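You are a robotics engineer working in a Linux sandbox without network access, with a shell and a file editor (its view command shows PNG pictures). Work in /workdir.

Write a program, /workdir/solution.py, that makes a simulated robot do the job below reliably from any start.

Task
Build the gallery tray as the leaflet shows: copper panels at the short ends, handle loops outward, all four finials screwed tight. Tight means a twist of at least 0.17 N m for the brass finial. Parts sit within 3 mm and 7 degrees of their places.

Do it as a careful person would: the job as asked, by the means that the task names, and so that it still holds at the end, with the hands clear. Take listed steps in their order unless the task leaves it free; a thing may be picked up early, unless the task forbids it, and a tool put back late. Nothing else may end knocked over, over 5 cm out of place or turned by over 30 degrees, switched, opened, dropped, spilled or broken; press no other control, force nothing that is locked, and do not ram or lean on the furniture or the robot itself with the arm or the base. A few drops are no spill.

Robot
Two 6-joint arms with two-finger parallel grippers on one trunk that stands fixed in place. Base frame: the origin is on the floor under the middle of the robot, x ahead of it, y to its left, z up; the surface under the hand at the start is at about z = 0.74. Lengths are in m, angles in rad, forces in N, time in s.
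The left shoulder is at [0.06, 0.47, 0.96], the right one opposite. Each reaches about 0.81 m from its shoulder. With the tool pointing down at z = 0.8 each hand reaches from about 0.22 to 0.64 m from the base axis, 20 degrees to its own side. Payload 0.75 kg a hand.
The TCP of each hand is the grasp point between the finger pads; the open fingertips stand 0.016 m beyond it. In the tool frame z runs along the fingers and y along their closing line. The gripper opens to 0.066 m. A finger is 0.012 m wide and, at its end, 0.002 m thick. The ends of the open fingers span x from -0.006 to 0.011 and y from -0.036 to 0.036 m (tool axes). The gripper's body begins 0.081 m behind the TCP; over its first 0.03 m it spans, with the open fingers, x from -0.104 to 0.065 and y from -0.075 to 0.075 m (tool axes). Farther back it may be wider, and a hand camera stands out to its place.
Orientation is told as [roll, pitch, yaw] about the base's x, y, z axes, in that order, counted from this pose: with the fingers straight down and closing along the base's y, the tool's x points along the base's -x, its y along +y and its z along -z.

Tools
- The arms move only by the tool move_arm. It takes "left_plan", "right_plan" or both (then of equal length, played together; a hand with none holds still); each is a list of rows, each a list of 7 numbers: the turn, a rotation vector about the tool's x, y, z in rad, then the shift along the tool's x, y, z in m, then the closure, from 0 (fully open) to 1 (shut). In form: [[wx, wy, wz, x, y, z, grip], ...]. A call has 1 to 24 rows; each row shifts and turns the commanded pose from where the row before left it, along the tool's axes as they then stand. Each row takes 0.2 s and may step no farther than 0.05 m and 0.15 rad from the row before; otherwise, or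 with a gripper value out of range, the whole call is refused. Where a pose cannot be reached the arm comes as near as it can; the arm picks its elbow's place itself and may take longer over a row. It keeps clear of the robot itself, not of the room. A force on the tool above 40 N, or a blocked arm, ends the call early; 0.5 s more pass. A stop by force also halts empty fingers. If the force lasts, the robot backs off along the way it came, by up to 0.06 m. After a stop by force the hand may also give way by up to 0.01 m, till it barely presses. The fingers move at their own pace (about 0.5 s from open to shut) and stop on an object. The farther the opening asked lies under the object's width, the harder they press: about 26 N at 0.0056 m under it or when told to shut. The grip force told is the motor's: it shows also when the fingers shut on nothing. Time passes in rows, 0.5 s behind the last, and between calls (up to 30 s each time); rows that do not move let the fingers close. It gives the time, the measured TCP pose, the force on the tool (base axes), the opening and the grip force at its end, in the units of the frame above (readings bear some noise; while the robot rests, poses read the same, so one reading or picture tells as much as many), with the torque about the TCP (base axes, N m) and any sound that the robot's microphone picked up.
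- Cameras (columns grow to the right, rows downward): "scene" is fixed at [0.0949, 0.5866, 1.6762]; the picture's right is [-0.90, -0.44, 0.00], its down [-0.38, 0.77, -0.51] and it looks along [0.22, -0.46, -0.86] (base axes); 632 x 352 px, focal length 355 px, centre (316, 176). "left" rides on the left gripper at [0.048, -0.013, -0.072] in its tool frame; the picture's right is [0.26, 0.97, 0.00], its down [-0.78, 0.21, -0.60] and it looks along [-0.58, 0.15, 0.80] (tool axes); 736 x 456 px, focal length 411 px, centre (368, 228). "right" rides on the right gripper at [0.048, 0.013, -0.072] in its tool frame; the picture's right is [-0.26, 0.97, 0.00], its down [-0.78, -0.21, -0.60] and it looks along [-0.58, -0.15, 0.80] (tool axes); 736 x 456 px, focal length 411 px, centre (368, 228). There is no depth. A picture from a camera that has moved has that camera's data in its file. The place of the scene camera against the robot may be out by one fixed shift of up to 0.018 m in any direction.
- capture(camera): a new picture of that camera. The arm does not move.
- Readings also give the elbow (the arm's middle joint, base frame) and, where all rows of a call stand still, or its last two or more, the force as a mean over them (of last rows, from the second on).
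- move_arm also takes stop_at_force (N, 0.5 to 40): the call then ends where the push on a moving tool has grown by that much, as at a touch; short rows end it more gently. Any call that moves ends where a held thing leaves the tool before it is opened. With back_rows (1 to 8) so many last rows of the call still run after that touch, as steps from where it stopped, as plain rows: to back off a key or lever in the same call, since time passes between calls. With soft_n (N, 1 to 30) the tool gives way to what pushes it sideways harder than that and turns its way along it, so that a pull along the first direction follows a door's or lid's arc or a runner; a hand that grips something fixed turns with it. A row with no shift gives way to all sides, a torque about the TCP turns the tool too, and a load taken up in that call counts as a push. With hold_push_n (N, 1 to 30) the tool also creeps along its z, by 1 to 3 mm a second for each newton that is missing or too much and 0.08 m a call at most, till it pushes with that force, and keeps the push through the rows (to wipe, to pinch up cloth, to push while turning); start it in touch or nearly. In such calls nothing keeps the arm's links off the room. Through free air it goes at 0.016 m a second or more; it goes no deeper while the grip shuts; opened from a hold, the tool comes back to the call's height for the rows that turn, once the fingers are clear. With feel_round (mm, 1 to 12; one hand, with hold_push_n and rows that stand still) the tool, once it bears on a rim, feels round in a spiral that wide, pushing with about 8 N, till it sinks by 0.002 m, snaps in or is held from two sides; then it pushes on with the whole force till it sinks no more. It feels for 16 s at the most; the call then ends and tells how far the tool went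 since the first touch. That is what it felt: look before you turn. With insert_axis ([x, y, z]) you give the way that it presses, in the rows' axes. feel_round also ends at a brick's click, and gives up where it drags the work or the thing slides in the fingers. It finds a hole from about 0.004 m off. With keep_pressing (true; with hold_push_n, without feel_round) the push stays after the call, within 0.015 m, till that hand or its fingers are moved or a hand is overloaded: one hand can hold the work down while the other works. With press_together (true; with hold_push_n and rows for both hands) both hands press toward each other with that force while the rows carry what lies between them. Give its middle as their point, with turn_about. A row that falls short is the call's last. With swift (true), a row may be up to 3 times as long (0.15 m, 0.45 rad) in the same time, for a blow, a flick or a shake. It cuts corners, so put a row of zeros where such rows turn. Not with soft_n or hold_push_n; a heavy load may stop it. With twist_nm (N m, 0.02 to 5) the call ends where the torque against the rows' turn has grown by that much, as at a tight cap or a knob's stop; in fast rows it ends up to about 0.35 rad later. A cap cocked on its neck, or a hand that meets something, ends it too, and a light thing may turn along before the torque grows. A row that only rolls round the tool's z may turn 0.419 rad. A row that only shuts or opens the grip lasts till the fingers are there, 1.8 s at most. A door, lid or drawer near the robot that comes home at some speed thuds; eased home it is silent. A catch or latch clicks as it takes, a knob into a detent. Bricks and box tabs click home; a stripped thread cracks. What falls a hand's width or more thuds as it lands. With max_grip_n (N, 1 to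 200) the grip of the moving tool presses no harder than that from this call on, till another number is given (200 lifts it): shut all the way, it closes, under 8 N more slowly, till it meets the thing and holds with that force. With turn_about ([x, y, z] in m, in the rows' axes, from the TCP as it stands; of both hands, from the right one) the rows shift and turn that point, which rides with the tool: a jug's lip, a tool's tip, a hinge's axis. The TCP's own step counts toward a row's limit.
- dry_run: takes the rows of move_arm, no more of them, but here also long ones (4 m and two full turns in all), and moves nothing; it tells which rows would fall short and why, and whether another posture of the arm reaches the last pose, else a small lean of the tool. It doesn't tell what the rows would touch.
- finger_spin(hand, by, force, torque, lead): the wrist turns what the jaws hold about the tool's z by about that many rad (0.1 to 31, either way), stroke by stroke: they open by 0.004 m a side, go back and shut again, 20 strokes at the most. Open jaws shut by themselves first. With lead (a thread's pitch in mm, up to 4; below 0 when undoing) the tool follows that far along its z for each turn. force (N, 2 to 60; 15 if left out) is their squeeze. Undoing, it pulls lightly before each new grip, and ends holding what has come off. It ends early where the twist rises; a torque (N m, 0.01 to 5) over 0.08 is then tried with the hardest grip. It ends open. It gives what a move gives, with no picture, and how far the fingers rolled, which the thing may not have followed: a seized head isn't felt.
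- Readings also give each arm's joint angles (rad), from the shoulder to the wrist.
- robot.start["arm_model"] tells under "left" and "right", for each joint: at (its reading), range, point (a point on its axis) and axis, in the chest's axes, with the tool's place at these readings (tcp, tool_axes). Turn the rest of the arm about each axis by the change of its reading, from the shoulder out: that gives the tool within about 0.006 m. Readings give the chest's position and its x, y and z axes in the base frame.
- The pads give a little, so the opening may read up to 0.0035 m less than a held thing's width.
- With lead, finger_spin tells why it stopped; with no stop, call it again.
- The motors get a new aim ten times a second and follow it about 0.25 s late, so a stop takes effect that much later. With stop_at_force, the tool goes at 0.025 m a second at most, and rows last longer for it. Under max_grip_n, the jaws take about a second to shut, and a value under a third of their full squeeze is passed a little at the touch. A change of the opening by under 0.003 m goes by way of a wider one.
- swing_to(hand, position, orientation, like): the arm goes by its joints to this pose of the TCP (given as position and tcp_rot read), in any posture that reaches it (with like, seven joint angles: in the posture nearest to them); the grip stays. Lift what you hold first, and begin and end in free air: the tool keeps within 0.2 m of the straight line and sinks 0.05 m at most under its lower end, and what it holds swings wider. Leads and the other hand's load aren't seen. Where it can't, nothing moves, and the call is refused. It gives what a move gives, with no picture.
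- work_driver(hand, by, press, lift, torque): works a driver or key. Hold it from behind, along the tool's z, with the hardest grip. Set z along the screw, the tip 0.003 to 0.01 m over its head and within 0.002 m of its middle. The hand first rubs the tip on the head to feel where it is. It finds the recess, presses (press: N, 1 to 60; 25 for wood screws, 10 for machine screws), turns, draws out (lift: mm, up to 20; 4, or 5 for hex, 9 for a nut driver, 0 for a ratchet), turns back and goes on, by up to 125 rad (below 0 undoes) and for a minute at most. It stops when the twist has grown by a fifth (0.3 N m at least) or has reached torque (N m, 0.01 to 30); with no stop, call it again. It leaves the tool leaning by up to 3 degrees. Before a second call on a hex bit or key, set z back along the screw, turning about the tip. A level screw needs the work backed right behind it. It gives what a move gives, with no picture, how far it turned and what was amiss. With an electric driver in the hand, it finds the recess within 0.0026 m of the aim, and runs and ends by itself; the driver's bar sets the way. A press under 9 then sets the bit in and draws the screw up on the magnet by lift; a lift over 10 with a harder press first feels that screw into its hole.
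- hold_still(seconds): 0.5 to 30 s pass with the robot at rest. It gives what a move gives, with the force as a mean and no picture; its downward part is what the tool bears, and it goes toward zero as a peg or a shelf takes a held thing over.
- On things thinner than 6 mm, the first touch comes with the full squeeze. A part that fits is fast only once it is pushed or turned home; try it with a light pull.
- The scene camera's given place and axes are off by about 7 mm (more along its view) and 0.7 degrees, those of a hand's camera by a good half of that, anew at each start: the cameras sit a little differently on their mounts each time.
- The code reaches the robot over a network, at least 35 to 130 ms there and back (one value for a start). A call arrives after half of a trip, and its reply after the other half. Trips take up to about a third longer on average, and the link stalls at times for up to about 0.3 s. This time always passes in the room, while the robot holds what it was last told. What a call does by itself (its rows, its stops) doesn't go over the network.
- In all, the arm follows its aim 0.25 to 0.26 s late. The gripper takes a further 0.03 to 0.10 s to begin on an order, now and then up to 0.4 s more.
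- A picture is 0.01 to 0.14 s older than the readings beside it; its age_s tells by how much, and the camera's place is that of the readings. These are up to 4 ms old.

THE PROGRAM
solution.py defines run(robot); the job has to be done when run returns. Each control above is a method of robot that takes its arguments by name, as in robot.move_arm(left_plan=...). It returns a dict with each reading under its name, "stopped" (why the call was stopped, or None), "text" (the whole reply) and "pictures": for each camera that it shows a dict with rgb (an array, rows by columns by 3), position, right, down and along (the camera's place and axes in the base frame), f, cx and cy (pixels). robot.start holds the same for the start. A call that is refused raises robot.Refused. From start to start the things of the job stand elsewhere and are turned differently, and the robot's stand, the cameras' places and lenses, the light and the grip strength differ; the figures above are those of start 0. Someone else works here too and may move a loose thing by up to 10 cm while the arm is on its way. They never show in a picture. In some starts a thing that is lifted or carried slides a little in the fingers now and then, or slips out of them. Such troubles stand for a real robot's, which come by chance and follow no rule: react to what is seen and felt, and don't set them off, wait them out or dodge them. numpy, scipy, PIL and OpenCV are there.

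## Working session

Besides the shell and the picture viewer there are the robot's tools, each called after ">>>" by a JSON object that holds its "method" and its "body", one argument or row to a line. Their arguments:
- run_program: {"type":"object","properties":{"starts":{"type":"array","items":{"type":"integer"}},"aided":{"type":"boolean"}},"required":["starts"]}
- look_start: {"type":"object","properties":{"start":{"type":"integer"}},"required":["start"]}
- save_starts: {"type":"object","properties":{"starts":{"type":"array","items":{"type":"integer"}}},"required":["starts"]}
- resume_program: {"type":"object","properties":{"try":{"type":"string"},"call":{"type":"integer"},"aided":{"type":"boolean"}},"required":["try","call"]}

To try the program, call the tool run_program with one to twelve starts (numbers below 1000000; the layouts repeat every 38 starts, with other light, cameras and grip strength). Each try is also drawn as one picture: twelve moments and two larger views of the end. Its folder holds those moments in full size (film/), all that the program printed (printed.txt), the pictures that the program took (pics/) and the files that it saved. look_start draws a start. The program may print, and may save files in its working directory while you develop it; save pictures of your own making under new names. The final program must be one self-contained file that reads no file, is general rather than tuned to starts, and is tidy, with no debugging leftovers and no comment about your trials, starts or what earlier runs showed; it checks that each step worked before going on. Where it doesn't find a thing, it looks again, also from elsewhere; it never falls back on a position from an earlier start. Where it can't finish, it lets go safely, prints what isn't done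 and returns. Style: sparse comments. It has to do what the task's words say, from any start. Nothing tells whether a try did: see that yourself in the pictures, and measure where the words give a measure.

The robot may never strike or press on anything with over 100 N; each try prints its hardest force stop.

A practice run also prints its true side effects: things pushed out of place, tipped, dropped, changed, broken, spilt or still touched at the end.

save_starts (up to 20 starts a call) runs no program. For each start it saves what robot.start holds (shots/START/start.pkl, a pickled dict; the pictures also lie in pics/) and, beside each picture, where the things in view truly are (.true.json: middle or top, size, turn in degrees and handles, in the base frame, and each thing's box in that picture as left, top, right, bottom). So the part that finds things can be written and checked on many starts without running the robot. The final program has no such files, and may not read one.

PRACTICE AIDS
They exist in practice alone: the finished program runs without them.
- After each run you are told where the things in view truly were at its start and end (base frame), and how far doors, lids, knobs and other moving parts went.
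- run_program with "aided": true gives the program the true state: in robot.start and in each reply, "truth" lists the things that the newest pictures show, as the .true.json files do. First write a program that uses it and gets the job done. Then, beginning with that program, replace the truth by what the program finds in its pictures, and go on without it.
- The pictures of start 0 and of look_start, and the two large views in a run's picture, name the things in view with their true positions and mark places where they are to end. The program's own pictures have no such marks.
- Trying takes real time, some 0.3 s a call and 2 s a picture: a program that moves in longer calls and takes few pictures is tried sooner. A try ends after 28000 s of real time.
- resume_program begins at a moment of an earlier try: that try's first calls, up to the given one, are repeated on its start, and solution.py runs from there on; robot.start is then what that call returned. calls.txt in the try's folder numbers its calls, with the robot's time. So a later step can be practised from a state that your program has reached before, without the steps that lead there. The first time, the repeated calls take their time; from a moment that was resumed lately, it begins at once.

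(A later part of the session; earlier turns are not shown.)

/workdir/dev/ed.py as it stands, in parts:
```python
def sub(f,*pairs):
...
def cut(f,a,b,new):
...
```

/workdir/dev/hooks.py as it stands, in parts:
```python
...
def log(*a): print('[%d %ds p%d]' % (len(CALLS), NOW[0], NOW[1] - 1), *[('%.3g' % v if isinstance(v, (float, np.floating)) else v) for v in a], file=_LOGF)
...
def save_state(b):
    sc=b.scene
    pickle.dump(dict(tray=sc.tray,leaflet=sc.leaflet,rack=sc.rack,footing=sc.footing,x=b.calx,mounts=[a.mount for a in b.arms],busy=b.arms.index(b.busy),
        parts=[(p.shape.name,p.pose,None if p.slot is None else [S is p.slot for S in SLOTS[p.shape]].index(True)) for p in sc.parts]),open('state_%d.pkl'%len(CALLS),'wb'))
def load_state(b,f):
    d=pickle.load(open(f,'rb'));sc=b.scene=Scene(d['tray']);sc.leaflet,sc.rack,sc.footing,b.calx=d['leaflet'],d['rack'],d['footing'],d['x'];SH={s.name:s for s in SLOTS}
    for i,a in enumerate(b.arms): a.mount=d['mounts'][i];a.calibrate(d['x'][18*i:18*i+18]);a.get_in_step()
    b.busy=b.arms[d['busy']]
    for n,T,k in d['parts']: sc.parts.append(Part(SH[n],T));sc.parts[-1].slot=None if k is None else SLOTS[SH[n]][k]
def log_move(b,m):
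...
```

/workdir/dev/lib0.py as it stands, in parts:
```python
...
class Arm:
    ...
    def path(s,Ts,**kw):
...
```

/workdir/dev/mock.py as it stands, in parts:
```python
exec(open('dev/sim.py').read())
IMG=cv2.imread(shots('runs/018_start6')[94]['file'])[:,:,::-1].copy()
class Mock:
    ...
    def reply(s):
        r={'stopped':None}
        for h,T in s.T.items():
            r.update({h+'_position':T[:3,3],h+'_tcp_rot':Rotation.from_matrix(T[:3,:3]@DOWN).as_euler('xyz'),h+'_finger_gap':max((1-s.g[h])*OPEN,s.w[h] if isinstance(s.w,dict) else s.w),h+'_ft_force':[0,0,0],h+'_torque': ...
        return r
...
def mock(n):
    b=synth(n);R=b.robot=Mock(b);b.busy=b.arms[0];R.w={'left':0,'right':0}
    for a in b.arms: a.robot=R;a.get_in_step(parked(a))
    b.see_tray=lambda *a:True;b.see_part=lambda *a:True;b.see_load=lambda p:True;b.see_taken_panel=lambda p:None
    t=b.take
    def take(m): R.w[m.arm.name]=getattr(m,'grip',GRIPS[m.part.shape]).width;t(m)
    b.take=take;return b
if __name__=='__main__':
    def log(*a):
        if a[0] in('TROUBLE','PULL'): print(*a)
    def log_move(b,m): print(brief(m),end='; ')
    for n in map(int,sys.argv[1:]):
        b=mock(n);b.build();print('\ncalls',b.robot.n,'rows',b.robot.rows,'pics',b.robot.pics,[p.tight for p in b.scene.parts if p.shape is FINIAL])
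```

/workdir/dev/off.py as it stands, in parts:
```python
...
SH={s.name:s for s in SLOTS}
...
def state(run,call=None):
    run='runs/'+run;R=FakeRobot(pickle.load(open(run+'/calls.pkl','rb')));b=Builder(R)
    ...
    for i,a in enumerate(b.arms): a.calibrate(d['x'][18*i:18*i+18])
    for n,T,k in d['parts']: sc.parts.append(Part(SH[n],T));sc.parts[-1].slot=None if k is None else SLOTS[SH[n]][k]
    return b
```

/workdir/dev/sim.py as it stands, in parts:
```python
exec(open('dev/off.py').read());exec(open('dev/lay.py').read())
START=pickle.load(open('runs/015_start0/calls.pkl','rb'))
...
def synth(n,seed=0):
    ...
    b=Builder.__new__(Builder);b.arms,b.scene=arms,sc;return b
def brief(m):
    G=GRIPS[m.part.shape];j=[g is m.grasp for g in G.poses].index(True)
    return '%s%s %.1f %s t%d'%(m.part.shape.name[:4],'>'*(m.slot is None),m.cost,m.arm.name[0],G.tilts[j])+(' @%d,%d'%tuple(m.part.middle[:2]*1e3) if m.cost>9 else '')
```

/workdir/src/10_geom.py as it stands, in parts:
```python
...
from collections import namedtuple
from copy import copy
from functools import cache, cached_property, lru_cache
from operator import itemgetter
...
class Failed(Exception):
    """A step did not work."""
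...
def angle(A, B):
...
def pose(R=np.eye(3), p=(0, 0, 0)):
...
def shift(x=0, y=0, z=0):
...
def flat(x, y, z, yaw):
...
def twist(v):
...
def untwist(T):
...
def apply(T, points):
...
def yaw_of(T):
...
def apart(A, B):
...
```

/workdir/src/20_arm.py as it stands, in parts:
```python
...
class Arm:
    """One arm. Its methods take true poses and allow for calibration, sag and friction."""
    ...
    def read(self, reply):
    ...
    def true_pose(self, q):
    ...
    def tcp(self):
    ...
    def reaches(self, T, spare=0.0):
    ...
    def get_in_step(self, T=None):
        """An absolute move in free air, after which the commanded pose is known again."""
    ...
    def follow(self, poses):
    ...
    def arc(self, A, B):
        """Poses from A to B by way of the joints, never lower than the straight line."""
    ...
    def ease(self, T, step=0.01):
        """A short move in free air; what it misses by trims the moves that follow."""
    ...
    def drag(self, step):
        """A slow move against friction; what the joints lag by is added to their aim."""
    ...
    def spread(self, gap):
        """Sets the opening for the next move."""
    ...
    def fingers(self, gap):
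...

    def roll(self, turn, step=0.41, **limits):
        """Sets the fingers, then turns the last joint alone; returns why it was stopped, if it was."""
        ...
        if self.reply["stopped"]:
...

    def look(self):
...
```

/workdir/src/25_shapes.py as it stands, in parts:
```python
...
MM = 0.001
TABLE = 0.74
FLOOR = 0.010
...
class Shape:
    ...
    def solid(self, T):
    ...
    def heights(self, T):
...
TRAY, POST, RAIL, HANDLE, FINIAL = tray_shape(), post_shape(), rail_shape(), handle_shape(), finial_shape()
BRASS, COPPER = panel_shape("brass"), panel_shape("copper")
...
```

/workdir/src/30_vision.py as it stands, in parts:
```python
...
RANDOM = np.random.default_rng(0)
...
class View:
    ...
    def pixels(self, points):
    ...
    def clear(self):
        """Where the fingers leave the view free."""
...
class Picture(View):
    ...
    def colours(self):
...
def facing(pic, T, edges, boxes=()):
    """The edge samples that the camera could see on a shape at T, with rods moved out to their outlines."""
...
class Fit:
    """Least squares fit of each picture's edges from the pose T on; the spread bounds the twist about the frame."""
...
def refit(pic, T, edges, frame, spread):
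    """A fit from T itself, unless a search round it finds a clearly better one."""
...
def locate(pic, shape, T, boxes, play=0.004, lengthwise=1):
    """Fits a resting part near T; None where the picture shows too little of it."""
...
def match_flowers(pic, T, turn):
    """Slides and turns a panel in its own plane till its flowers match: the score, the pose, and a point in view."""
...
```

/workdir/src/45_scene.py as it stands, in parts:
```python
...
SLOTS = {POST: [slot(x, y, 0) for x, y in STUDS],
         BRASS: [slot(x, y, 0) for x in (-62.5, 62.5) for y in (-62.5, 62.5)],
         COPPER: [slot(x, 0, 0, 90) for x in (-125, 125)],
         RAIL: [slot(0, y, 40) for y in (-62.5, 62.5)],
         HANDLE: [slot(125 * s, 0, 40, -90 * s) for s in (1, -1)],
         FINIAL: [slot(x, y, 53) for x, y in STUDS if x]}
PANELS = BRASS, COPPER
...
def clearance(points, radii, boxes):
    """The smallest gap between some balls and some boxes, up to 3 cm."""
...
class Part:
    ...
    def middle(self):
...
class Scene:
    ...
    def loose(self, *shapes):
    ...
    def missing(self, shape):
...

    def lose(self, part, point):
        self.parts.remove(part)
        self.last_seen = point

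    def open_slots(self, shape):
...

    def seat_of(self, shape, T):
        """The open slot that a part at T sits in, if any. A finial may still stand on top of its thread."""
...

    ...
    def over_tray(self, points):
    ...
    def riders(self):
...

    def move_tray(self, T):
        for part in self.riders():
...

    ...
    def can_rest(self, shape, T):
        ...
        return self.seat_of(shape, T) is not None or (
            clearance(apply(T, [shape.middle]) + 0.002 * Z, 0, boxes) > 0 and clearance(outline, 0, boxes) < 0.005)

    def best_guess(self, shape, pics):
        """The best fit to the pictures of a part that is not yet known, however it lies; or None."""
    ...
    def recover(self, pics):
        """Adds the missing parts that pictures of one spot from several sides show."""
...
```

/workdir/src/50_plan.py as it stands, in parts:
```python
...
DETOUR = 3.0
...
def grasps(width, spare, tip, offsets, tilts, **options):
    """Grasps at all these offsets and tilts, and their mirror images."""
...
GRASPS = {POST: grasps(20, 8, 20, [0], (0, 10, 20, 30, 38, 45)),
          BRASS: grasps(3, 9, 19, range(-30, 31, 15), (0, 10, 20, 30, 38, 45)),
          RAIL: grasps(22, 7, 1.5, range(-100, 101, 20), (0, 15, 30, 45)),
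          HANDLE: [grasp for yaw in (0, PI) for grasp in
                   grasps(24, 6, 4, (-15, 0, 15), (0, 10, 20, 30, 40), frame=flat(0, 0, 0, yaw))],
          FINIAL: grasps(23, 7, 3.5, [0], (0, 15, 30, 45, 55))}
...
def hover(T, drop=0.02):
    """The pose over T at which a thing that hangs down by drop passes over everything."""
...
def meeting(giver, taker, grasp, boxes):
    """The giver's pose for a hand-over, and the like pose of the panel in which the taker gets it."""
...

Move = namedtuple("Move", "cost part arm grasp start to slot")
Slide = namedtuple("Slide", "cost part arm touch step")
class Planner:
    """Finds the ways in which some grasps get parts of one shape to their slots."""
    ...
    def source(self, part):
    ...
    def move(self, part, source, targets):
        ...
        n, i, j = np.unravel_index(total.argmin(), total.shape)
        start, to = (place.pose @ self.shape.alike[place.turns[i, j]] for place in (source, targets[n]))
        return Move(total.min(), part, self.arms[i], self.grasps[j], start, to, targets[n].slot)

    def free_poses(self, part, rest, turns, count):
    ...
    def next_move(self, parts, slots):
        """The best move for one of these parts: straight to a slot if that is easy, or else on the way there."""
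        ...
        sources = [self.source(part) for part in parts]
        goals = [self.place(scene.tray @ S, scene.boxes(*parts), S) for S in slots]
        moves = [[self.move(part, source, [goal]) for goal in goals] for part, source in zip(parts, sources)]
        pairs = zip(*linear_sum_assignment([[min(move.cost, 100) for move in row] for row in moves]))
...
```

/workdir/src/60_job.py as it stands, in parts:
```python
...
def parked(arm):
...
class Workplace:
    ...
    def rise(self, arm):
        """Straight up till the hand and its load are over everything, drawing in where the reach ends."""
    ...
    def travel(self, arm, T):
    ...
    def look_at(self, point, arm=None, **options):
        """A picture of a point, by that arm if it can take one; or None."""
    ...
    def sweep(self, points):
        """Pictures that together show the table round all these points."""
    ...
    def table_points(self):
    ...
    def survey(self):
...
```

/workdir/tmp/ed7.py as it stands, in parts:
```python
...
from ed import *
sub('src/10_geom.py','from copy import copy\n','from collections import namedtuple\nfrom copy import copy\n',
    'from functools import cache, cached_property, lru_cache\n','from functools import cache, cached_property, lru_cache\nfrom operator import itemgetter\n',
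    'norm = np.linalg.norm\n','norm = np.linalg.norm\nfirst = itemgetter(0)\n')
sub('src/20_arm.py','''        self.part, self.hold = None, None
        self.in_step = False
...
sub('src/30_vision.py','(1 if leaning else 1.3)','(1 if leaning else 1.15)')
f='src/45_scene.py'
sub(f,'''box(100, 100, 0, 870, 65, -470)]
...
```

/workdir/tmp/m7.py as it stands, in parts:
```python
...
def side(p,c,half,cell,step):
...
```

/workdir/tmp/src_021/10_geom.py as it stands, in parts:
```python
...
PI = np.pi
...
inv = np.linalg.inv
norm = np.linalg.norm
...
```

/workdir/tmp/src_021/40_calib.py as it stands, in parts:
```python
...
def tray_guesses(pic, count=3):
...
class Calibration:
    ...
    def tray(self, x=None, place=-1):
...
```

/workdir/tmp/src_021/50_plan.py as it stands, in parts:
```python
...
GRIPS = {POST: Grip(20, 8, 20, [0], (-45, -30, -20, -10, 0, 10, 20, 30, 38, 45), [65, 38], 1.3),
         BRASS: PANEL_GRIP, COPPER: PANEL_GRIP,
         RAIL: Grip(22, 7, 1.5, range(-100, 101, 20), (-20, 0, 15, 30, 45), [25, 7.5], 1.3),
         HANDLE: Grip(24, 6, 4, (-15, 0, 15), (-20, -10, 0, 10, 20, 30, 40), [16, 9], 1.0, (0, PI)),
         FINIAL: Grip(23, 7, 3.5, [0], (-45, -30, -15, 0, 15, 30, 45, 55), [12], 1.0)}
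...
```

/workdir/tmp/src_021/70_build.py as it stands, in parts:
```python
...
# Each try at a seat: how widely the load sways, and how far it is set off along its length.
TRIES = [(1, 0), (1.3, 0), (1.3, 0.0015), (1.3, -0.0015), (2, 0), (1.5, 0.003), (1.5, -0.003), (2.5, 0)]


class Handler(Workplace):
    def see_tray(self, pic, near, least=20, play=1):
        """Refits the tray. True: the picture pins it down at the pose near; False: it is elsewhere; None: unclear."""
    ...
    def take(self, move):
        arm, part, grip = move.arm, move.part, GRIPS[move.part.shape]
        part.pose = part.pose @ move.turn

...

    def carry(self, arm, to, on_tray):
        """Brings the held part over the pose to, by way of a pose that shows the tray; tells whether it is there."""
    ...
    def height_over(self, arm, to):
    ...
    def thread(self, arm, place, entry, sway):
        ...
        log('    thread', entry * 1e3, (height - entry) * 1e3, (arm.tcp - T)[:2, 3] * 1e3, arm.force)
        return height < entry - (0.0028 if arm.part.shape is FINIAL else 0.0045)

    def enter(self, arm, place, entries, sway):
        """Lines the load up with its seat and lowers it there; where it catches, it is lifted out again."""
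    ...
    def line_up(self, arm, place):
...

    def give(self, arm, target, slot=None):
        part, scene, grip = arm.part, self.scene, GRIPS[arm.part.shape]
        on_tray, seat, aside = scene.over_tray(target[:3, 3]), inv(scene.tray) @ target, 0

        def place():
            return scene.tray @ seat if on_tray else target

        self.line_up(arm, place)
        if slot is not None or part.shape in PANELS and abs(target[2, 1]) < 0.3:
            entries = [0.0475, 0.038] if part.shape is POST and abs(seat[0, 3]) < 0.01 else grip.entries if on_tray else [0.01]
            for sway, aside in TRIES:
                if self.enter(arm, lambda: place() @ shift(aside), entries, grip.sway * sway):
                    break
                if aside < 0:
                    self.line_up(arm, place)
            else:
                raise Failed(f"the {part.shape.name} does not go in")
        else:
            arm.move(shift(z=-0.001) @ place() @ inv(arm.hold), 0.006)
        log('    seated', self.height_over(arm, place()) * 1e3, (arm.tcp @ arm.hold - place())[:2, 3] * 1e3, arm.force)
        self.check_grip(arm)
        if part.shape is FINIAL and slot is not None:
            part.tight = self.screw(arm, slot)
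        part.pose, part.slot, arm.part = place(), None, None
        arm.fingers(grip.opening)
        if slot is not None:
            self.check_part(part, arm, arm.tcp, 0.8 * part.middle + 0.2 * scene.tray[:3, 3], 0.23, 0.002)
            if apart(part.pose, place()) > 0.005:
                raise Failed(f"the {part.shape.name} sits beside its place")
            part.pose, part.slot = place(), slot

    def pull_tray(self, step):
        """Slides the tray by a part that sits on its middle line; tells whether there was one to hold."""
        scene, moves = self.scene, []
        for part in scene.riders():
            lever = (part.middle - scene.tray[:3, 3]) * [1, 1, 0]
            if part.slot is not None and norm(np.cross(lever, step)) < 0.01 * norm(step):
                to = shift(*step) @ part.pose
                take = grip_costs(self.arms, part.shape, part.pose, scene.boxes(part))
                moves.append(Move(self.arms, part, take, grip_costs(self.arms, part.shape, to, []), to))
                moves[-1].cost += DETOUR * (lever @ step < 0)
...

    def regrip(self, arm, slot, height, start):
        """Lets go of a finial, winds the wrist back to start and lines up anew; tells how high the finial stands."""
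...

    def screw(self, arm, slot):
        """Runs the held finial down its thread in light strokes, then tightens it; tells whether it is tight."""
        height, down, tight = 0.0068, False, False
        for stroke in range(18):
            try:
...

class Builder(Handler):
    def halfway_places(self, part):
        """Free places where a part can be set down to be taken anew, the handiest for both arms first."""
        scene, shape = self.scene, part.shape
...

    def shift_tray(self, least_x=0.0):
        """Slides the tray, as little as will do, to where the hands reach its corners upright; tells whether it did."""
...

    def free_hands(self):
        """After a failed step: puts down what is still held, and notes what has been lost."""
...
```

```bash
cd /workdir; export OMP_NUM_THREADS=1; cat > src/65_see.py <<'EOF'


class Observer(Workplace):
    def see_tray(self, pic, near, least=20, play=1):
        """Refits the tray. True: the picture pins it down at the pose near; False: it is elsewhere; None: unclear."""
        scene, arm = self.scene, pic.arm
        boxes = scene.boxes(arm.part) + (arm.part.shape.solid(pic.tcp @ arm.hold) if arm.part else [])
        T = flat(*scene.tray[:2, 3], TABLE + FLOOR, yaw_of(scene.tray))
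        edges = facing(pic, scene.tray, TRAY.edges, boxes)
        edges = edges[~pic.at(pic.colours["white"], pic.pixels(apply(T, edges[:, :3])))]
        fit = refit(pic, T, edges, pose(T[:3, :3], [*near[:2, 3], TABLE + FLOOR]),
                    np.array([1, 1, 15 * play, 2.5 * play, 2.5 * play, 0.5]) * MM)
        log('    tray', fit.count, fit.match, fit.x * 1e3, fit.doubt * 1e3)
        if fit.surplus < least:
            return False if fit.surplus < -15 else None
        scene.move_tray(fit.pose)
        return True if fit.doubt[3:5].max() < 0.0004 else None

    def see_load(self, pic):
        """Refits the held part, which can only have slid or turned between the pads."""
        arm, shape = pic.arm, pic.arm.part.shape
        T = pic.tcp @ arm.hold
        if shape in PANELS and not arm.grasp.edgewise:
            score, found, _ = match_flowers(pic, T, 0.3)
            seen = score > 0.36 or score > 0.22 and apart(T, found) < 0.003 and angle(T, found) < 0.035
            log('    load', score, untwist(inv(T) @ found) * 1e3)
        else:
            S, pads = pic.tcp @ arm.first_hold, pic.tcp @ shift(z=0.01)
            kept = Fit({pic: facing(pic, S, shape.edges, shape.solid(S))}, S, pads, np.array([10, 18, 15, 2, 0.4, 2]) * MM)
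            slid = refit(pic, T, facing(pic, T, shape.edges, shape.solid(T)), pads, np.array([10, 60, 15, 2.5, 0.4, 2]) * MM)
            fit = slid if slid.count > kept.count * (1 + 8 * slid.doubt[1]) + 1 else kept
            found, seen = fit.pose, fit.match > 0.4
            log('    load', kept.count, slid.count, fit.match, untwist(inv(pads) @ found @ inv(S) @ pads) * 1e3, slid.doubt[1] * 1e3)
        if seen:
            arm.hold = inv(pic.tcp) @ found

    def see_taken_panel(self, pic):
        """The camera grazes the panel's face, so the known height has to tell how far off its flowers are."""
        T = pic.tcp @ pic.arm.hold
        score, found, spot = match_flowers(pic, T, 0)
        ray = spot - pic.camera[:3, 3]
        log('    taken', score, untwist(inv(T) @ found) * 1e3)
        found = shift(*ray * (T - found)[2, 3] / ray[2]) @ found
        if score > 0.2 and apart(T, found) < (0.006 if score > 0.33 else 0.003):
            pic.arm.hold = inv(pic.tcp) @ found

    def see_part(self, pic, part, play):
        fit = locate(pic, part.shape, part.pose, self.scene.boxes(part), play)
        log('    part', *((fit.count, fit.match, fit.colour, untwist(inv(part.pose) @ fit.pose) * 1e3) if fit else ['none']))
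        seen = fit and (fit.match + fit.colour / 2 > 0.8 and fit.colour > 0.3 or part.shape is POST and fit.match > 0.55)
        if seen:
            part.pose = fit.pose
        return bool(seen)

    def check_part(self, part, arm, near, point, distance=0.21, play=0.004):
        """Looks for a part where it should be, if need be from a second side."""
        pics = []
        for farther in 0, 0.04:
            pic = self.look_at(point, arm, distance=distance + farther, near=near, avoid=pics)
            if pic:
                if self.scene.over_tray(part.middle):
                    self.see_tray(pic, part.pose)
                if self.see_part(pic, part, play):
                    return
                pics.append(pic)
        self.scene.lose(part)
        raise Failed(f"a {part.shape.name} is not where it should be")

    def find_tray(self, arm):
        """Looks at the whole tray, wherever it has got to."""
        scene = self.scene
        for aside in (0, 0), (0, 0.07), (0, -0.07), (0.07, 0), (-0.07, 0):
            pic = self.look_at(scene.tray[:3, 3] + [*aside, 0], arm, distance=0.3)
            if pic:
                if self.see_tray(pic, scene.tray, 35):
                    return
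                before = scene.tray
                for T in tray_guesses(pic):
                    scene.move_tray(T @ flat(0, 0, 0, PI * (angle(T, before) > PI / 2)))
                    if self.see_tray(pic, T, 70, 2):
                        return
                scene.move_tray(before)
        raise Failed("the tray is not to be seen")

    def inspect(self, point):
        """Looks at a spot from three sides, to strike off the parts that have left it and to add missing ones."""
        scene, pics, point = self.scene, [], np.r_[point[:2], TABLE + 0.02]
        log('INSPECT', point * 1e3)
        for _ in range(3):
            pics += filter(None, [self.look_at(point, distance=0.36 if scene.missing(RAIL) else 0.26, size=0.04, avoid=pics)])
        for part in scene.loose(*SLOTS):
            if norm(part.middle - point) < 0.07 and not any(self.see_part(pic, part, 0.004) for pic in pics):
                log('    gone', part.shape.name, part.middle * 1e3)
                scene.parts.remove(part)
        scene.recover(pics)

    def seek(self):
        """Looks for the missing parts: where one was last seen, then wherever a sweep over the table suggests one."""
        scene = self.scene
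        self.find_tray(self.busy)
        visited = [] if scene.last_seen is None else [scene.last_seen]
        for point in visited:
            self.inspect(point)
        scene.last_seen = None
        pics = self.sweep(sorted(self.table_points(), key=lambda p: sum(norm(p - point) for point in visited)))
        while any(map(scene.missing, SLOTS)) and (pic := next(pics, None)):
            for shape in filter(scene.missing, SLOTS):
                fit = scene.best_guess(shape, [pic])
                log('    guess', shape.name, *((fit.worth, apply(fit.pose, shape.middle) * 1e3) if fit else ()))
                if fit and fit.worth > 22 and all(norm((apply(fit.pose, shape.middle) - p)[:2]) > 0.025 for p in visited):
                    visited.append(apply(fit.pose, shape.middle))
                    self.inspect(visited[-1])
EOF
cat > tmp/ed8.py <<'EOF'
import sys;sys.path.insert(0,'dev')
from ed import *
f='src/45_scene.py'
sub(f,'''    def lose(self, part, point):
        self.parts.remove(part)
        self.last_seen = point
''','''    def lose(self, part):
        self.parts.remove(part)
        self.last_seen = part.middle
''','clearance(apply(T, [shape.middle]) + 0.002 * Z, 0, boxes) > 0 and','clearance(apply(T, [shape.middle]) + 0.003 * Z, 0, boxes) > 0.0015 and')
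sub('src/50_plan.py','''        goals = [self.place(scene.tray @ S, scene.boxes(*parts), S) for S in slots]
''','''        goals = [self.place(scene.tray @ S, scene.boxes() if parts[1:] else scene.boxes(*parts), S) for S in slots]
''')
f='src/70_build.py'
cut(f,'class Handler(Workplace):','    def carry(self','''class Handler(Observer):
    def holds(self, arm):
        return max(0.001, arm.grasp.width - 0.0035) < arm.gap < arm.grasp.width + 0.002

    def check_grip(self, arm):
        if not self.holds(arm):
            raise Failed(f"the {arm.part.shape.name} is not in the fingers")

    def grip(self, move, T):
        """Shuts the fingers on the part at T; it lines up with the pads."""
        arm = move.arm
        arm.fingers(0)
        miss = untwist(inv(arm.tcp) @ T @ move.grasp.pose)
        log('    gap', arm.gap * 1e3, miss * 1e3)
        arm.part, arm.grasp = move.part, move.grasp
        arm.hold = arm.first_hold = twist(miss * [0, 1, 0, 1, 0, 1]) @ inv(move.grasp.pose)
        self.check_grip(arm)

    def release(self, arm):
        arm.part = None
        arm.fingers(max(arm.grasp.opening, arm.gap + 0.006))

    def take(self, move):
        arm, part, grasp = move.arm, move.part, move.grasp
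        part.pose = move.start

        def at(height=0):
            T = part.pose @ grasp.pose
            up = Z - T[2, 1] * T[:3, 1]
            return shift(*height * up / up[2]) @ T

        over = part.shape.heights(part.pose)[1] + 0.022 - at()[2, 3]
        for _ in range(2):
            if part.slot is None:
                self.check_part(part, arm, at(), (part.middle + at()[:3, 3]) / 2)
            if not arm.reaches(at(), -0.003):
                raise Failed(f"the {part.shape.name} has to be taken another way")
            self.rise(arm)
            arm.spread(max(grasp.opening, 0.036))
            with arm.attempt(at()):
                self.travel(arm, hover(at(over)))
                arm.get_in_step()
                arm.ease(at(over + 0.015), 0.02)
                arm.ease(at(over + 0.006))
            if part.slot is not None or self.see_part(arm.look(), part, 0.002):
                break
        with arm.attempt(at()):
            arm.spread(grasp.opening)
            arm.ease(at(over))
            arm.move(at(-0.003 * grasp.edgewise), 0.006)
            log('    at grasp', untwist(inv(at()) @ arm.tcp) * 1e3, arm.force)
            if (arm.tcp - at())[2, 3] > 0.002:
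                arm.move(at(-min(0.004, (arm.tcp - at())[2, 3])))
            if (arm.tcp - at())[2, 3] > 0.005:
                raise Failed(f"the fingers do not get down to the {part.shape.name}")
            self.grip(move, part.pose)
        if part.shape in PANELS and abs(part.pose[2, 2]) > 0.98:
            self.see_taken_panel(arm.look())

    def hand_over(self, giver, move):
        """Passes a panel that is held by its edges to the other hand, which pinches it."""
        taker = move.arm
        T, turn = meeting(giver, taker, move.grasp, self.scene.boxes(move.part))
        self.rise(giver)
        self.travel(giver, T)
        self.check_grip(giver)
        self.see_load(giver.look())

        def at(height):
            return giver.tcp @ giver.hold @ turn @ shift(z=height) @ move.grasp.pose

        try:
            taker.spread(0.03)
            taker.follow(taker.arc(taker.tcp, at(0.1)))
            taker.get_in_step()
            for height in 0.05, 0.04, 0.03:
                taker.ease(at(height), 0.02)
            taker.look()  # DEV
            taker.move(at(0), 0.006)
            self.grip(move, giver.tcp @ giver.hold @ turn)
            self.release(giver)
        finally:
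            self.busy = empty = taker if giver.part else giver
            empty.part = None
            empty.fingers(0.05)
            empty.move(empty.true_pose(empty.goal) @ shift(z=-0.08), 0.01)

''')
sub(f,'''(1.5, -0.003), (2.5, 0)]
''','''(1.5, -0.003), (2.5, 0)]
# How high over its seat a part has to find a stud, a shoulder or a groove.
ENTRIES = {POST: [0.065, 0.038], BRASS: [0.04], COPPER: [0.04], RAIL: [0.025, 0.0075], HANDLE: [0.016, 0.009],
           FINIAL: [0.012]}
''','''        return height < entry - (0.0028 if arm.part.shape is FINIAL else 0.0045)
''','''        return height < entry - (0.0028 if arm.part.shape is FINIAL else 0.0045) and norm((arm.tcp - T)[:2, 3]) < 0.006
''')
cut(f,'    def give(self','    def regrip(self','''    def give(self, arm, target, slot=None):
        part, shape, scene = arm.part, arm.part.shape, self.scene
        on_tray, seat = scene.over_tray(target[:3, 3]), inv(scene.tray) @ target

        def place():
            return scene.tray @ seat if on_tray else target

        with arm.attempt(target @ arm.grasp.pose):
            self.line_up(arm, place)
            if slot is not None or shape in PANELS and abs(target[2, 2]) > 0.98 and shape.heights(target)[0] > TABLE + 0.005:
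                entries = [0.0475, 0.038] if shape is POST and abs(seat[0, 3]) < 0.01 else ENTRIES[shape]
                self.insert(arm, place, entries if on_tray else [0.01])
            else:
                arm.move(shift(z=-0.001) @ place() @ inv(arm.hold), 0.006)
        log('    seated', self.height_over(arm, place()) * 1e3, (arm.tcp @ arm.hold - place())[:2, 3] * 1e3, arm.force)
        self.check_grip(arm)
        if shape is FINIAL and slot is not None:
            part.tight = self.screw(arm, slot, 0.0068)
        part.pose, part.slot = place(), None
        self.release(arm)
        if slot is not None:
            self.check_seat(part, arm, slot)

    def insert(self, arm, place, entries):
        shape = arm.part.shape
        for sway, aside in TRIES:
            if self.enter(arm, lambda: place() @ shift(aside), entries, sway * (0.0013 if shape in (POST, RAIL) else 0.001)):
                return
            if aside < 0:
                self.line_up(arm, place)
        raise Failed(f"the {shape.name} does not go in")

    def check_seat(self, part, arm, slot):
        scene, part.slot = self.scene, None
        self.check_part(part, arm, arm.tcp, 0.8 * part.middle + 0.2 * scene.tray[:3, 3], 0.23, 0.002)
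        if norm(part.middle - apply(scene.tray @ slot, part.shape.middle)) > 0.004:
            scene.lose(part)
            raise Failed(f"the {part.shape.name} does not sit in its place")
        part.pose, part.slot = scene.tray @ slot, slot

    def pull_tray(self, step):
        """Slides the tray by a part that sits on its middle line; tells whether there was one to hold."""
        scene, options = self.scene, [(np.inf, None)]
        for part in scene.riders():
            lever = (part.middle - scene.tray[:3, 3]) * [1, 1, 0]
            if part.slot is not None and norm(np.cross(lever, step)) < 0.01 * norm(step):
                planner = Planner(scene, self.arms, part.shape)
                move = planner.move(part, planner.source(part), [planner.place(shift(*step) @ part.pose, [])])
                options.append((move.cost + DETOUR * (lever @ step < 0), move))
        _, move = min(options, key=first)
        if not move:
            return False
        arm = move.arm
        log('PULL', step * 1e3, move.part.shape.name, move.cost, arm.name)
        self.find_tray(arm)
        self.take(move)
        before = arm.tcp
        try:
            arm.drag(step)
        finally:
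            scene.move_tray(flat(*arm.tcp[:2, 3], 0, yaw_of(arm.tcp @ inv(before))) @ shift(*-before[:2, 3]) @ scene.tray)
            self.release(arm)
        log('    pulled', (arm.tcp - before)[:3, 3] * 1e3, yaw_of(arm.tcp @ inv(before)) * 1e3)
        self.find_tray(arm)
        return True

    def slide(self, move):
        """Slides a part with the tips of the shut fingers."""
        _, part, arm, touch, step = move

        def at(height=0):
            return shift(z=height) @ part.pose @ touch

        self.check_part(part, arm, at(), part.middle, 0.2 + 0.7 * part.shape.half[0])
        arm.spread(0)
        with arm.attempt(at()):
            self.travel(arm, hover(at(0.02)))
            arm.get_in_step()
            for height in 0.032, 0.023, 0.015:
                arm.ease(at(height), 0.02)
            arm.move(at(), 0.003)
            before = arm.tcp
            log('    pressed', (arm.tcp - at())[:3, 3] * 1e3, arm.force)
            arm.move(shift(*step) @ at(), 0.005)
        log('    slid', (arm.tcp - at())[:3, 3] * 1e3, arm.force)
        part.pose = shift(*(arm.tcp - before)[:2, 3]) @ part.pose
        arm.move(shift(z=0.008) @ arm.tcp, 0.002)
        if part.shape is RAIL:
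            self.check_part(part, arm, arm.tcp, part.middle, 0.3, 0.012)
        else:
            self.scene.lose(part)

''')
sub(f,'''    def screw(self, arm, slot):
        """Runs the held finial down its thread in light strokes, then tightens it; tells whether it is tight."""
        height, down, tight = 0.0068, False, False
''','''    def screw(self, arm, slot, height):
        """Runs the held finial down its thread in light strokes, then tightens it; tells whether it is tight."""
        down = tight = False
''')
s=open(f).read();i=s.index('    def shift_tray(');shift_tray=s[i:s.index('    def free_hands(')]
cut(f,'\n\nclass Builder(Handler):',None,'')
open('src/80_build.py','w').write('''

# ---------------------------------------------------------------- the job

class Builder(Handler):
    under_way = None, None

'''+shift_tray+'''    def holder(self):
        """The arm that holds a loose part, if any. A hand that has lost its part opens."""
        for arm in self.arms:
            part = arm.part
            if part and part.slot is None:
                if self.holds(arm):
                    return arm
                part.pose = arm.tcp @ arm.hold
                self.scene.lose(part)
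            if part:
                self.release(arm)
        return None

    def plan(self, shape, holder):
        scene, (part, slot) = self.scene, self.under_way
        parts, slots = scene.loose(shape), scene.open_slots(shape)
        if part in parts:
            parts, slots = [part], [S for S in slots if S is slot] or slots
        parts = [part for part in parts if scene.over_tray(apply(part.pose, shape.corners)).any()] or parts
        usual, rare = (Planner(scene, self.arms, shape, rare) for rare in (bool(holder), True))
        move, slot = usual.next_move(parts, slots)
        if not holder and move.cost > 3 * DETOUR and self.shift_tray(0.395 * (shape is RAIL)):
            move, slot = usual.next_move(parts, slots)
        if not holder and move.cost == np.inf:
            move, slot = rare.next_move(parts, slots)
        if not holder and move.cost == np.inf:
            move = min(map(rare.best_push, parts), key=first)
        self.under_way = move.part, slot
        return move

    def advance(self, shape):
        """Makes one move towards seating a part of this shape."""
        scene, holder = self.scene, self.holder()
        if not holder and (scene.last_seen is not None or not scene.loose(shape)):
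            return self.seek()
        if not holder and shape is FINIAL:
            self.shift_tray()
        move = self.plan(shape, holder)
        log_move(self, move)
        if move.cost == np.inf:
            if holder:
                self.put_down(holder)
            scene.lose(move.part)
            raise Failed(f"a {shape.name} or its place is out of reach")
        if isinstance(move, Slide):
            return self.slide(move)
        if not holder:
            self.take(move)
        elif holder is not move.arm:
            self.hand_over(holder, move)
        if not move.grasp.edgewise:
            self.give(move.arm, move.to, move.slot)
''')
EOF
python3 tmp/ed8.py; git -C /workdir status >/dev/null 2>&1; mv src/70_build.py src/70_handle.py; ls src
```

```text
10_geom.py
20_arm.py
25_shapes.py
30_vision.py
40_calib.py
45_scene.py
50_plan.py
60_job.py
65_see.py
70_handle.py
80_build.py
```

```bash
cd /workdir; export OMP_NUM_THREADS=1; cat > tmp/ed9.py <<'EOF'
import sys;sys.path.insert(0,'dev')
from ed import *
sub('src/10_geom.py','from copy import copy\n','from contextlib import contextmanager, suppress\nfrom copy import copy\n')
sub('src/20_arm.py','''    def roll(self, turn''','''    def holds(self):
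        return max(0.001, self.grasp.width - 0.0035) < self.gap < self.grasp.width + 0.002

    def check_grip(self):
        if not self.holds():
            raise Failed(f"the {self.part.shape.name} is not in the fingers")

    def seize(self, part, grasp, T):
        """Shuts the fingers on the part at T; it lines up with the pads."""
        self.fingers(0)
        miss = untwist(inv(self.tcp) @ T @ grasp.pose)
        log('    gap', self.gap * 1e3, miss * 1e3)
        self.part, self.grasp = part, grasp
        self.hold = self.first_hold = twist(miss * [0, 1, 0, 1, 0, 1]) @ inv(grasp.pose)
        self.check_grip()

    def release(self):
        self.part = None
        self.fingers(max(self.grasp.opening, self.gap + 0.006))

    @contextmanager
    def attempt(self, T):
        """Notes where a step fails, so that later plans shun that pose. A slip says nothing against it."""
        loaded = self.part
        try:
            yield
        except Failed:
            if not loaded or self.holds():
                self.setbacks.append(T)
            raise

    def roll(self, turn''')
sub('src/45_scene.py','''    def seat_of(self''','''    def slack_finials(self):
        return [part for part in self.parts if part.shape is FINIAL and part.slot is not None and not part.tight]

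    def work_left(self, shape):
        return len(self.open_slots(shape)) + len(self.slack_finials()) * (shape is FINIAL)

    def seat_of(self''','''    def move_tray(self''','''    def anchored(self, T):
        """A function that gives the pose T; if that is over the tray, it moves along with it."""
        seat, on_tray = inv(self.tray) @ T, self.over_tray(T[:3, 3])
        return lambda: self.tray @ seat if on_tray else T

    def move_tray(self''')
sub('src/50_plan.py','"cost part arm grasp start to slot"','"cost part arm grasp turn place slot"',
'''        start, to = (place.pose @ self.shape.alike[place.turns[i, j]] for place in (source, targets[n]))
        return Move(total.min(), part, self.arms[i], self.grasps[j], start, to, targets[n].slot)
''','''        target, alike = targets[n], self.shape.alike
        return Move(total.min(), part, self.arms[i], self.grasps[j], alike[source.turns[i, j]],
                    self.scene.anchored(target.pose @ alike[target.turns[i, j]]), target.slot)
''')
sub('src/65_see.py','''        pics = self.sweep(sorted(self.table_points(), key=lambda p: sum(norm(p - point) for point in visited)))
''','''        points = self.table_points() + RANDOM.uniform(-0.03, 0.03) * Y
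        pics = self.sweep(sorted(points, key=lambda p: sum(norm(p - point) for point in visited)))
''')
f='src/70_handle.py'
cut(f,'    def holds(self','    def take(self','')
s=open(f).read()
import re
s=re.sub(r'self\.(check_grip|holds|release)\((arm|giver)\)',r'\2.\1()',s);open(f,'w').write(s)
sub(f,'part.pose = move.start','part.pose = part.pose @ move.turn','self.grip(move, part.pose)','arm.seize(part, grasp, part.pose)',
'''            self.grip(move, giver.tcp @ giver.hold @ turn)
            giver.release()
        finally:
            self.busy = empty = taker if giver.part else giver
            empty.part = None
            empty.fingers(0.05)
            empty.move(empty.true_pose(empty.goal) @ shift(z=-0.08), 0.01)
''','''            taker.seize(move.part, move.grasp, giver.tcp @ giver.hold @ turn)
        except Failed:
            self.withdraw(taker)
            self.put_back(giver)
            raise
        move.part.pose = move.place()
        self.withdraw(giver)

    def withdraw(self, arm):
        self.busy, arm.part = arm, None
        arm.fingers(0.05)
        arm.move(arm.true_pose(arm.goal) @ shift(z=-0.08), 0.01)

    def put_back(self, arm):
        self.give(arm, self.scene.anchored(arm.part.pose))
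''')
cut(f,'    def give(self','        with arm.attempt(target','''    def give(self, arm, place, slot=None):
        part, shape, target = arm.part, arm.part.shape, place()
''')
sub(f,'''                entries = [0.0475, 0.038] if shape is POST and abs(seat[0, 3]) < 0.01 else ENTRIES[shape]
                self.insert(arm, place, entries if on_tray else [0.01])
''','''                entries = [0.0475, 0.038] if shape is POST and not slot[0, 3] else ENTRIES[shape]
                self.insert(arm, place, entries if self.scene.over_tray(target[:3, 3]) else [0.01])
''')
open(f,'a').write('''
    def fasten(self, part):
        """Screws down a finial that stands on its stud."""
        planner = Planner(self.scene, self.arms, FINIAL)
        seat = planner.place(part.pose, self.scene.boxes(part), part.slot)
        move = planner.move(part, seat, [seat])
        log_move(self, move)
        self.find_tray(move.arm)
        self.take(move)
        part.tight = self.screw(move.arm, part.slot, 0.003)
        move.arm.release()
        self.check_seat(part, move.arm, part.slot)
''')
f='src/80_build.py'
sub(f,'self.holds(arm)','arm.holds()','self.release(arm)','arm.release()')
cut(f,'    def advance(self',None,'''    def advance(self, shape):
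        """Takes one step towards seating a part of this shape."""
        scene, holder = self.scene, self.holder()
        if scene.last_seen is not None or scene.missing(shape) and not scene.loose(shape):
            self.seek()
        elif shape is FINIAL and not holder and scene.slack_finials():
            self.fasten(scene.slack_finials()[0])
        else:
            self.perform(self.plan(shape, holder), holder)

    def perform(self, move, holder):
        log_move(self, move)
        if move.cost == np.inf:
            if holder:
                self.put_back(holder)
            self.scene.lose(move.part)
            raise Failed(f"a {move.part.shape.name} or its place is out of reach")
        if isinstance(move, Slide):
            self.slide(move)
            return
        if not holder:
            self.take(move)
        elif holder is not move.arm:
            self.hand_over(holder, move)
        if not move.grasp.edgewise:
            self.give(move.arm, move.place, move.slot)

    def build(self, shape):
        scene, patience, reason = self.scene, PATIENCE, f"a {shape.name} was not found"
        while left := scene.work_left(shape):
            if patience <= 0:
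                raise Failed(reason)
            patience -= 1 if scene.loose(shape) else 4
            try:
                save_state(self)
                self.advance(shape)
            except Failed as trouble:
                log('TROUBLE', trouble)
                reason = str(trouble)
            if scene.work_left(shape) < left:
                patience = PATIENCE

    def prepare(self):
        for tries_left in 2, 1, 0:
            try:
                self.survey()
                if any(map(self.scene.missing, SLOTS)):
                    self.seek()
                return
            except Failed:
                log('TROUBLE in the survey')
                if not tries_left:
                    raise

    def clear_hands(self):
        for arm in sorted(self.arms, key=lambda arm: arm is not self.busy):
            with suppress(Failed):
                if arm.part and arm.part.slot is None:
                    self.put_back(arm)
            with suppress(Failed):
                if arm.part:
                    arm.release()
                self.travel(arm, parked(arm))


def run(robot):
    builder = Builder(robot)
    try:
        builder.prepare()
        for shape in SLOTS:
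            builder.build(shape)
    except Failed as trouble:
        left = {shape: builder.scene.work_left(shape) if builder.scene else len(SLOTS[shape]) for shape in SLOTS}
        print(f"Stopped: {trouble}. Not done:", ", ".join(f"{n} x {shape.name}" for shape, n in left.items() if n))
    finally:
        builder.clear_hands()
''')
sub(f,'''class Builder(Handler):
''','''PATIENCE = 24


class Builder(Handler):
''','''        scene, (part, slot) = self.scene, self.under_way
''','''        if shape is FINIAL and not holder:
            self.shift_tray()
        scene, (part, slot) = self.scene, self.under_way
''')
f='dev/hooks.py'
cut(f,'def log_move','START=','''def log_move(b,m):
    if m.cost==np.inf: log('NOMOVE',m.part.shape.name,m.part.middle*1e3)
    elif isinstance(m,Slide): log('MOVE',m.part.shape.name,m.cost,m.arm.name,m.part.middle*1e3,'SLIDE',(m.part.pose@m.touch)[:3,2]*10,m.touch[:3,3]*1e3,m.step*1e3)
    else: g=m.grasp;log('MOVE',m.part.shape.name,m.cost,m.arm.name,m.part.middle*1e3,m.place()[:3,3]*1e3,'t%d x%d w%d/%d'%(g.tilt,g.x,g.width*1e3,g.opening*1e3),'EDGE' if g.edgewise else 'RELAY'*(m.slot is None))
''')
sub(f,'rack=sc.rack,footing','rack=sc.rack,rack_slots=sc.rack_slots,last=sc.last_seen,held=[a.part is not None for a in b.arms],footing',"    b.busy=b.arms[d['busy']]\n","    b.busy=b.arms[d['busy']];sc.rack_slots=d.get('rack_slots',[]);sc.last_seen=d.get('last')\n")
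sub('dev/off.py',"    for n,T,k in d['parts']: sc.parts.append(Part(SH[n],T));sc.parts[-1].slot","    sc.rack_slots=d.get('rack_slots',[])\n    for n,T,k in d['parts']: sc.parts.append(Part(SH[n],T));sc.parts[-1].slot")
cut('dev/sim.py','def brief',None,'''def brief(m):
    at=' @%d,%d'%tuple(m.part.middle[:2]*1e3)
    if m.cost==np.inf: return 'NONE '+m.part.shape.name+at
    if isinstance(m,Slide): return '%s %.1f slide %s %s'%(m.part.shape.name[:4],m.cost,m.arm.name[0],(m.step[:2]*1e3).astype(int))+at
    g=m.grasp
    return '%s%s %.1f %s t%d%s'%(m.part.shape.name[:4],'>'*(m.slot is None),m.cost,m.arm.name[0],g.tilt,'' if g in GRASPS[m.part.shape] else ' x%d w%d/%d'%(g.x,g.width*1e3,g.opening*1e3))+at*bool(m.cost>9)
''')
f='dev/mock.py'
sub(f,"r={'stopped':None}","r={'stopped':None,'text':''}","""    t=b.take
    def take(m): R.w[m.arm.name]=getattr(m,'grip',GRIPS[m.part.shape]).width;t(m)
    b.take=take;return b
""","""    return b
_seize=Arm.seize
def seize(a,p,g,T): a.robot.w[a.name]=g.width;_seize(a,p,g,T)
Arm.seize=seize
""","b.build()","[b.build(s) for s in SLOTS];b.clear_hands()")
EOF
python3 tmp/ed9.py; cat > dev/paper.py <<'EOF'
exec(open('dev/sim.py').read())
o=[]
def log(*a): pass
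def save_state(b): pass
ALL=[0]
def log_move(b,m):
    if m.cost>5 or ALL[0]: o.append(brief(m))
def take(b,m): m.arm.part,m.arm.grasp=m.part,m.grasp;m.arm.hold=inv(m.grasp.pose)
def give(b,arm,place,slot=None): arm.part.pose,arm.part.slot,arm.part.tight=place(),slot,True;arm.part=None
def slide(b,m): m.part.pose=shift(*m.step*(1 if m.part.shape is RAIL else .8))@m.part.pose
def hand_over(b,g,m): meeting(g,m.arm,m.grasp,b.scene.boxes(m.part));g.part=None;take(b,m)
_pull=Handler.pull_tray
class Ok(Exception): pass
def pull(b,step):
    def t(m): raise Ok
    b.take=t
    try: _pull(b,step);o.append('NOPULL');return False
    except Ok: b.scene.move_tray(shift(*step)@b.scene.tray);o.append('pull %s'%(step[:2]*1e3).astype(int));return True
    finally: del b.take
Builder.take,Builder.give,Builder.slide,Builder.pull_tray,Builder.hand_over=take,give,slide,pull,hand_over
Builder.find_tray=lambda *a:None;Arm.holds=lambda a:True
def finish(b,sh,n=14):
    sc=b.scene
    try:
        for k in range(n):
            if not sc.loose(sh): return True
            b.advance(sh)
        raise Failed('loop')
    except Failed as e:
        o.append('FAIL %s'%e);sc.last_seen=None
        for a in b.arms: a.part=None
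        while sc.missing(sh): sc.parts.append(Part(sh,shift()))
        for p,S in zip(sc.loose(sh),sc.open_slots(sh)): p.pose,p.slot,p.tight=sc.tray@S,S,True
EOF
cat > tmp/p2.py <<'EOF'
exec(open('dev/paper.py').read())
for n in map(int,sys.argv[1:]):
    b=synth(n,int(os.environ.get('SEED',0)));sc=b.scene;o.clear();t=time.time();t0=(sc.tray[:2,3]*1e3).astype(int)
    for sh in SLOTS: finish(b,sh)
    print(n,t0,'; '.join(o),round(time.time()-t),flush=True)
EOF
(python3 tmp/p2.py $(seq 0 18) > tmp/o1.txt 2>&1 &  python3 tmp/p2.py $(seq 19 37) > tmp/o2.txt 2>&1; wait); cat tmp/o1.txt tmp/o2.txt | cut -c1-260
```

```text
0 [436  55] copp> 5.8 l t0; rail 5.8 slide l [-15 120] @581,8; pull [-59  -3] 15
1 [ 454 -104] copp> 5.7 l t20; rail 6.8 slide r [ -15 -120] @605,-65; pull [-59   1]; pull [ 1 59]; fini> 5.1 r t15; fini> 5.2 r t0 10
2 [476  31] bras> 5.0 l t0; copp> 8.3 l t10; rail 7.8 slide l [-30 120] @648,54; pull [-59   6]; fini> 5.4 r t-30; fini> 5.5 r t-30 13
3 [362  23] pull [44 -4] 16
4 [450 100] post 5.1 l t38; rail 5.6 l t45; pull [-60   0]; pull [  0 -60]; fini> 5.1 r t15; fini> 5.5 r t30 11
5 [483   3] post 5.7 l t38; bras> 5.2 l t0; copp> 6.4 l t20; pull [-59  -2]; rail 7.6 slide l [-30  40] @611,33; hand> 6.4 r t-10 17
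6 [373   3] rail 5.4 slide r [ 45 -40] @210,80; hand> 10.0 r t0 x-25 w24/30 @594,-430 18
7 [470   0] post 5.1 l t-38; copp> 5.5 l t20; rail 7.0 slide r [-15 -80] @611,-59; pull [-45   0] 20
8 [370  50] pull [30  0] 15
9 [364  19] pull [29 -2] 15
10 [449 -63] pull [-14   0]; NOPULL; copp> 8.7 l t-38; rail 6.3 slide r [ -30 -120] @597,33; pull [-59   1]; fini> 5.0 r t15 13
11 [482 -32] post> 6.2 l t0; post> 5.1 l t30; copp> 7.8 l t38; rail 6.9 r t45; pull [-74  -1] 15
12 [439 -52] copp> 6.4 l t38; pull [-44  -1] 16
13 [420   0]  11
14 [378 -63] rail 6.8 slide l [ 30 120] @226,-45 8
15 [422  63] pull [ -2 -29] 10
16 [400 -66] copp> 5.4 l t0 14
17 [385 106] rail 7.1 slide l [30  0] @229,167; pull [  0 -60] 12
18 [ 381 -106] pull [-2 44] 14
19 [389  43]  11
20 [410   9]  14
21 [444  17] pull [-29  -1] 12
22 [362 109] pull [29  0]; pull [  0 -29]; rail 5.0 slide l [45  0] @220,200; pull [  0 -29] 15
23 [438 -64] copp> 5.8 l t-30; rail 5.4 slide r [ -30 -120] @610,-104; pull [-74  10] 13
24 [371 -22] post> 5.2 l t38; pull [29 -1] 15
25 [496  55] post> 5.4 l t0; bras> 8.4 l t0; bras 5.3 r t38; pull [-29   1]; pull [  0 -14]; copp> 6.8 l t10; rail 5.6 slide l [-45  40] @647,143; pull [-59   2]; fini> 5.7 r t0; fini> 5.4 r t15 14
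26 [354 -18] hand> 8.9 r t-30 14
27 [369  90] pull [29  0]; pull [  0 -44] 14
28 [406  10] rail 5.6 slide l [-30 120] @591,13 14
29 [418 103] pull [ -1 -74] 12
30 [390  75] hand> 5.4 r t20 12
31 [370 116] pull [  2 -29]; rail 11.4 slide l [30 40] @213,120; rail 6.5 slide l [ 15 120] @243,160; pull [-29  -2] 15
32 [384  34] hand> 5.2 r t0 10
33 [359 -48]  10
34 [361  53] pull [29  0] 12
35 [399  -6] rail 5.7 slide r [-30 -80] @575,60 14
36 [386  34] rail 5.8 slide l [-30 120] @597,5; hand> 5.3 r t-10 12
37 [479  51] post> 5.0 l t20; bras 5.6 l t45; copp> 8.6 l t10; copp 5.1 r t38; rail 7.1 slide l [  0 120] @607,46; pull [-89  -1] 10
```

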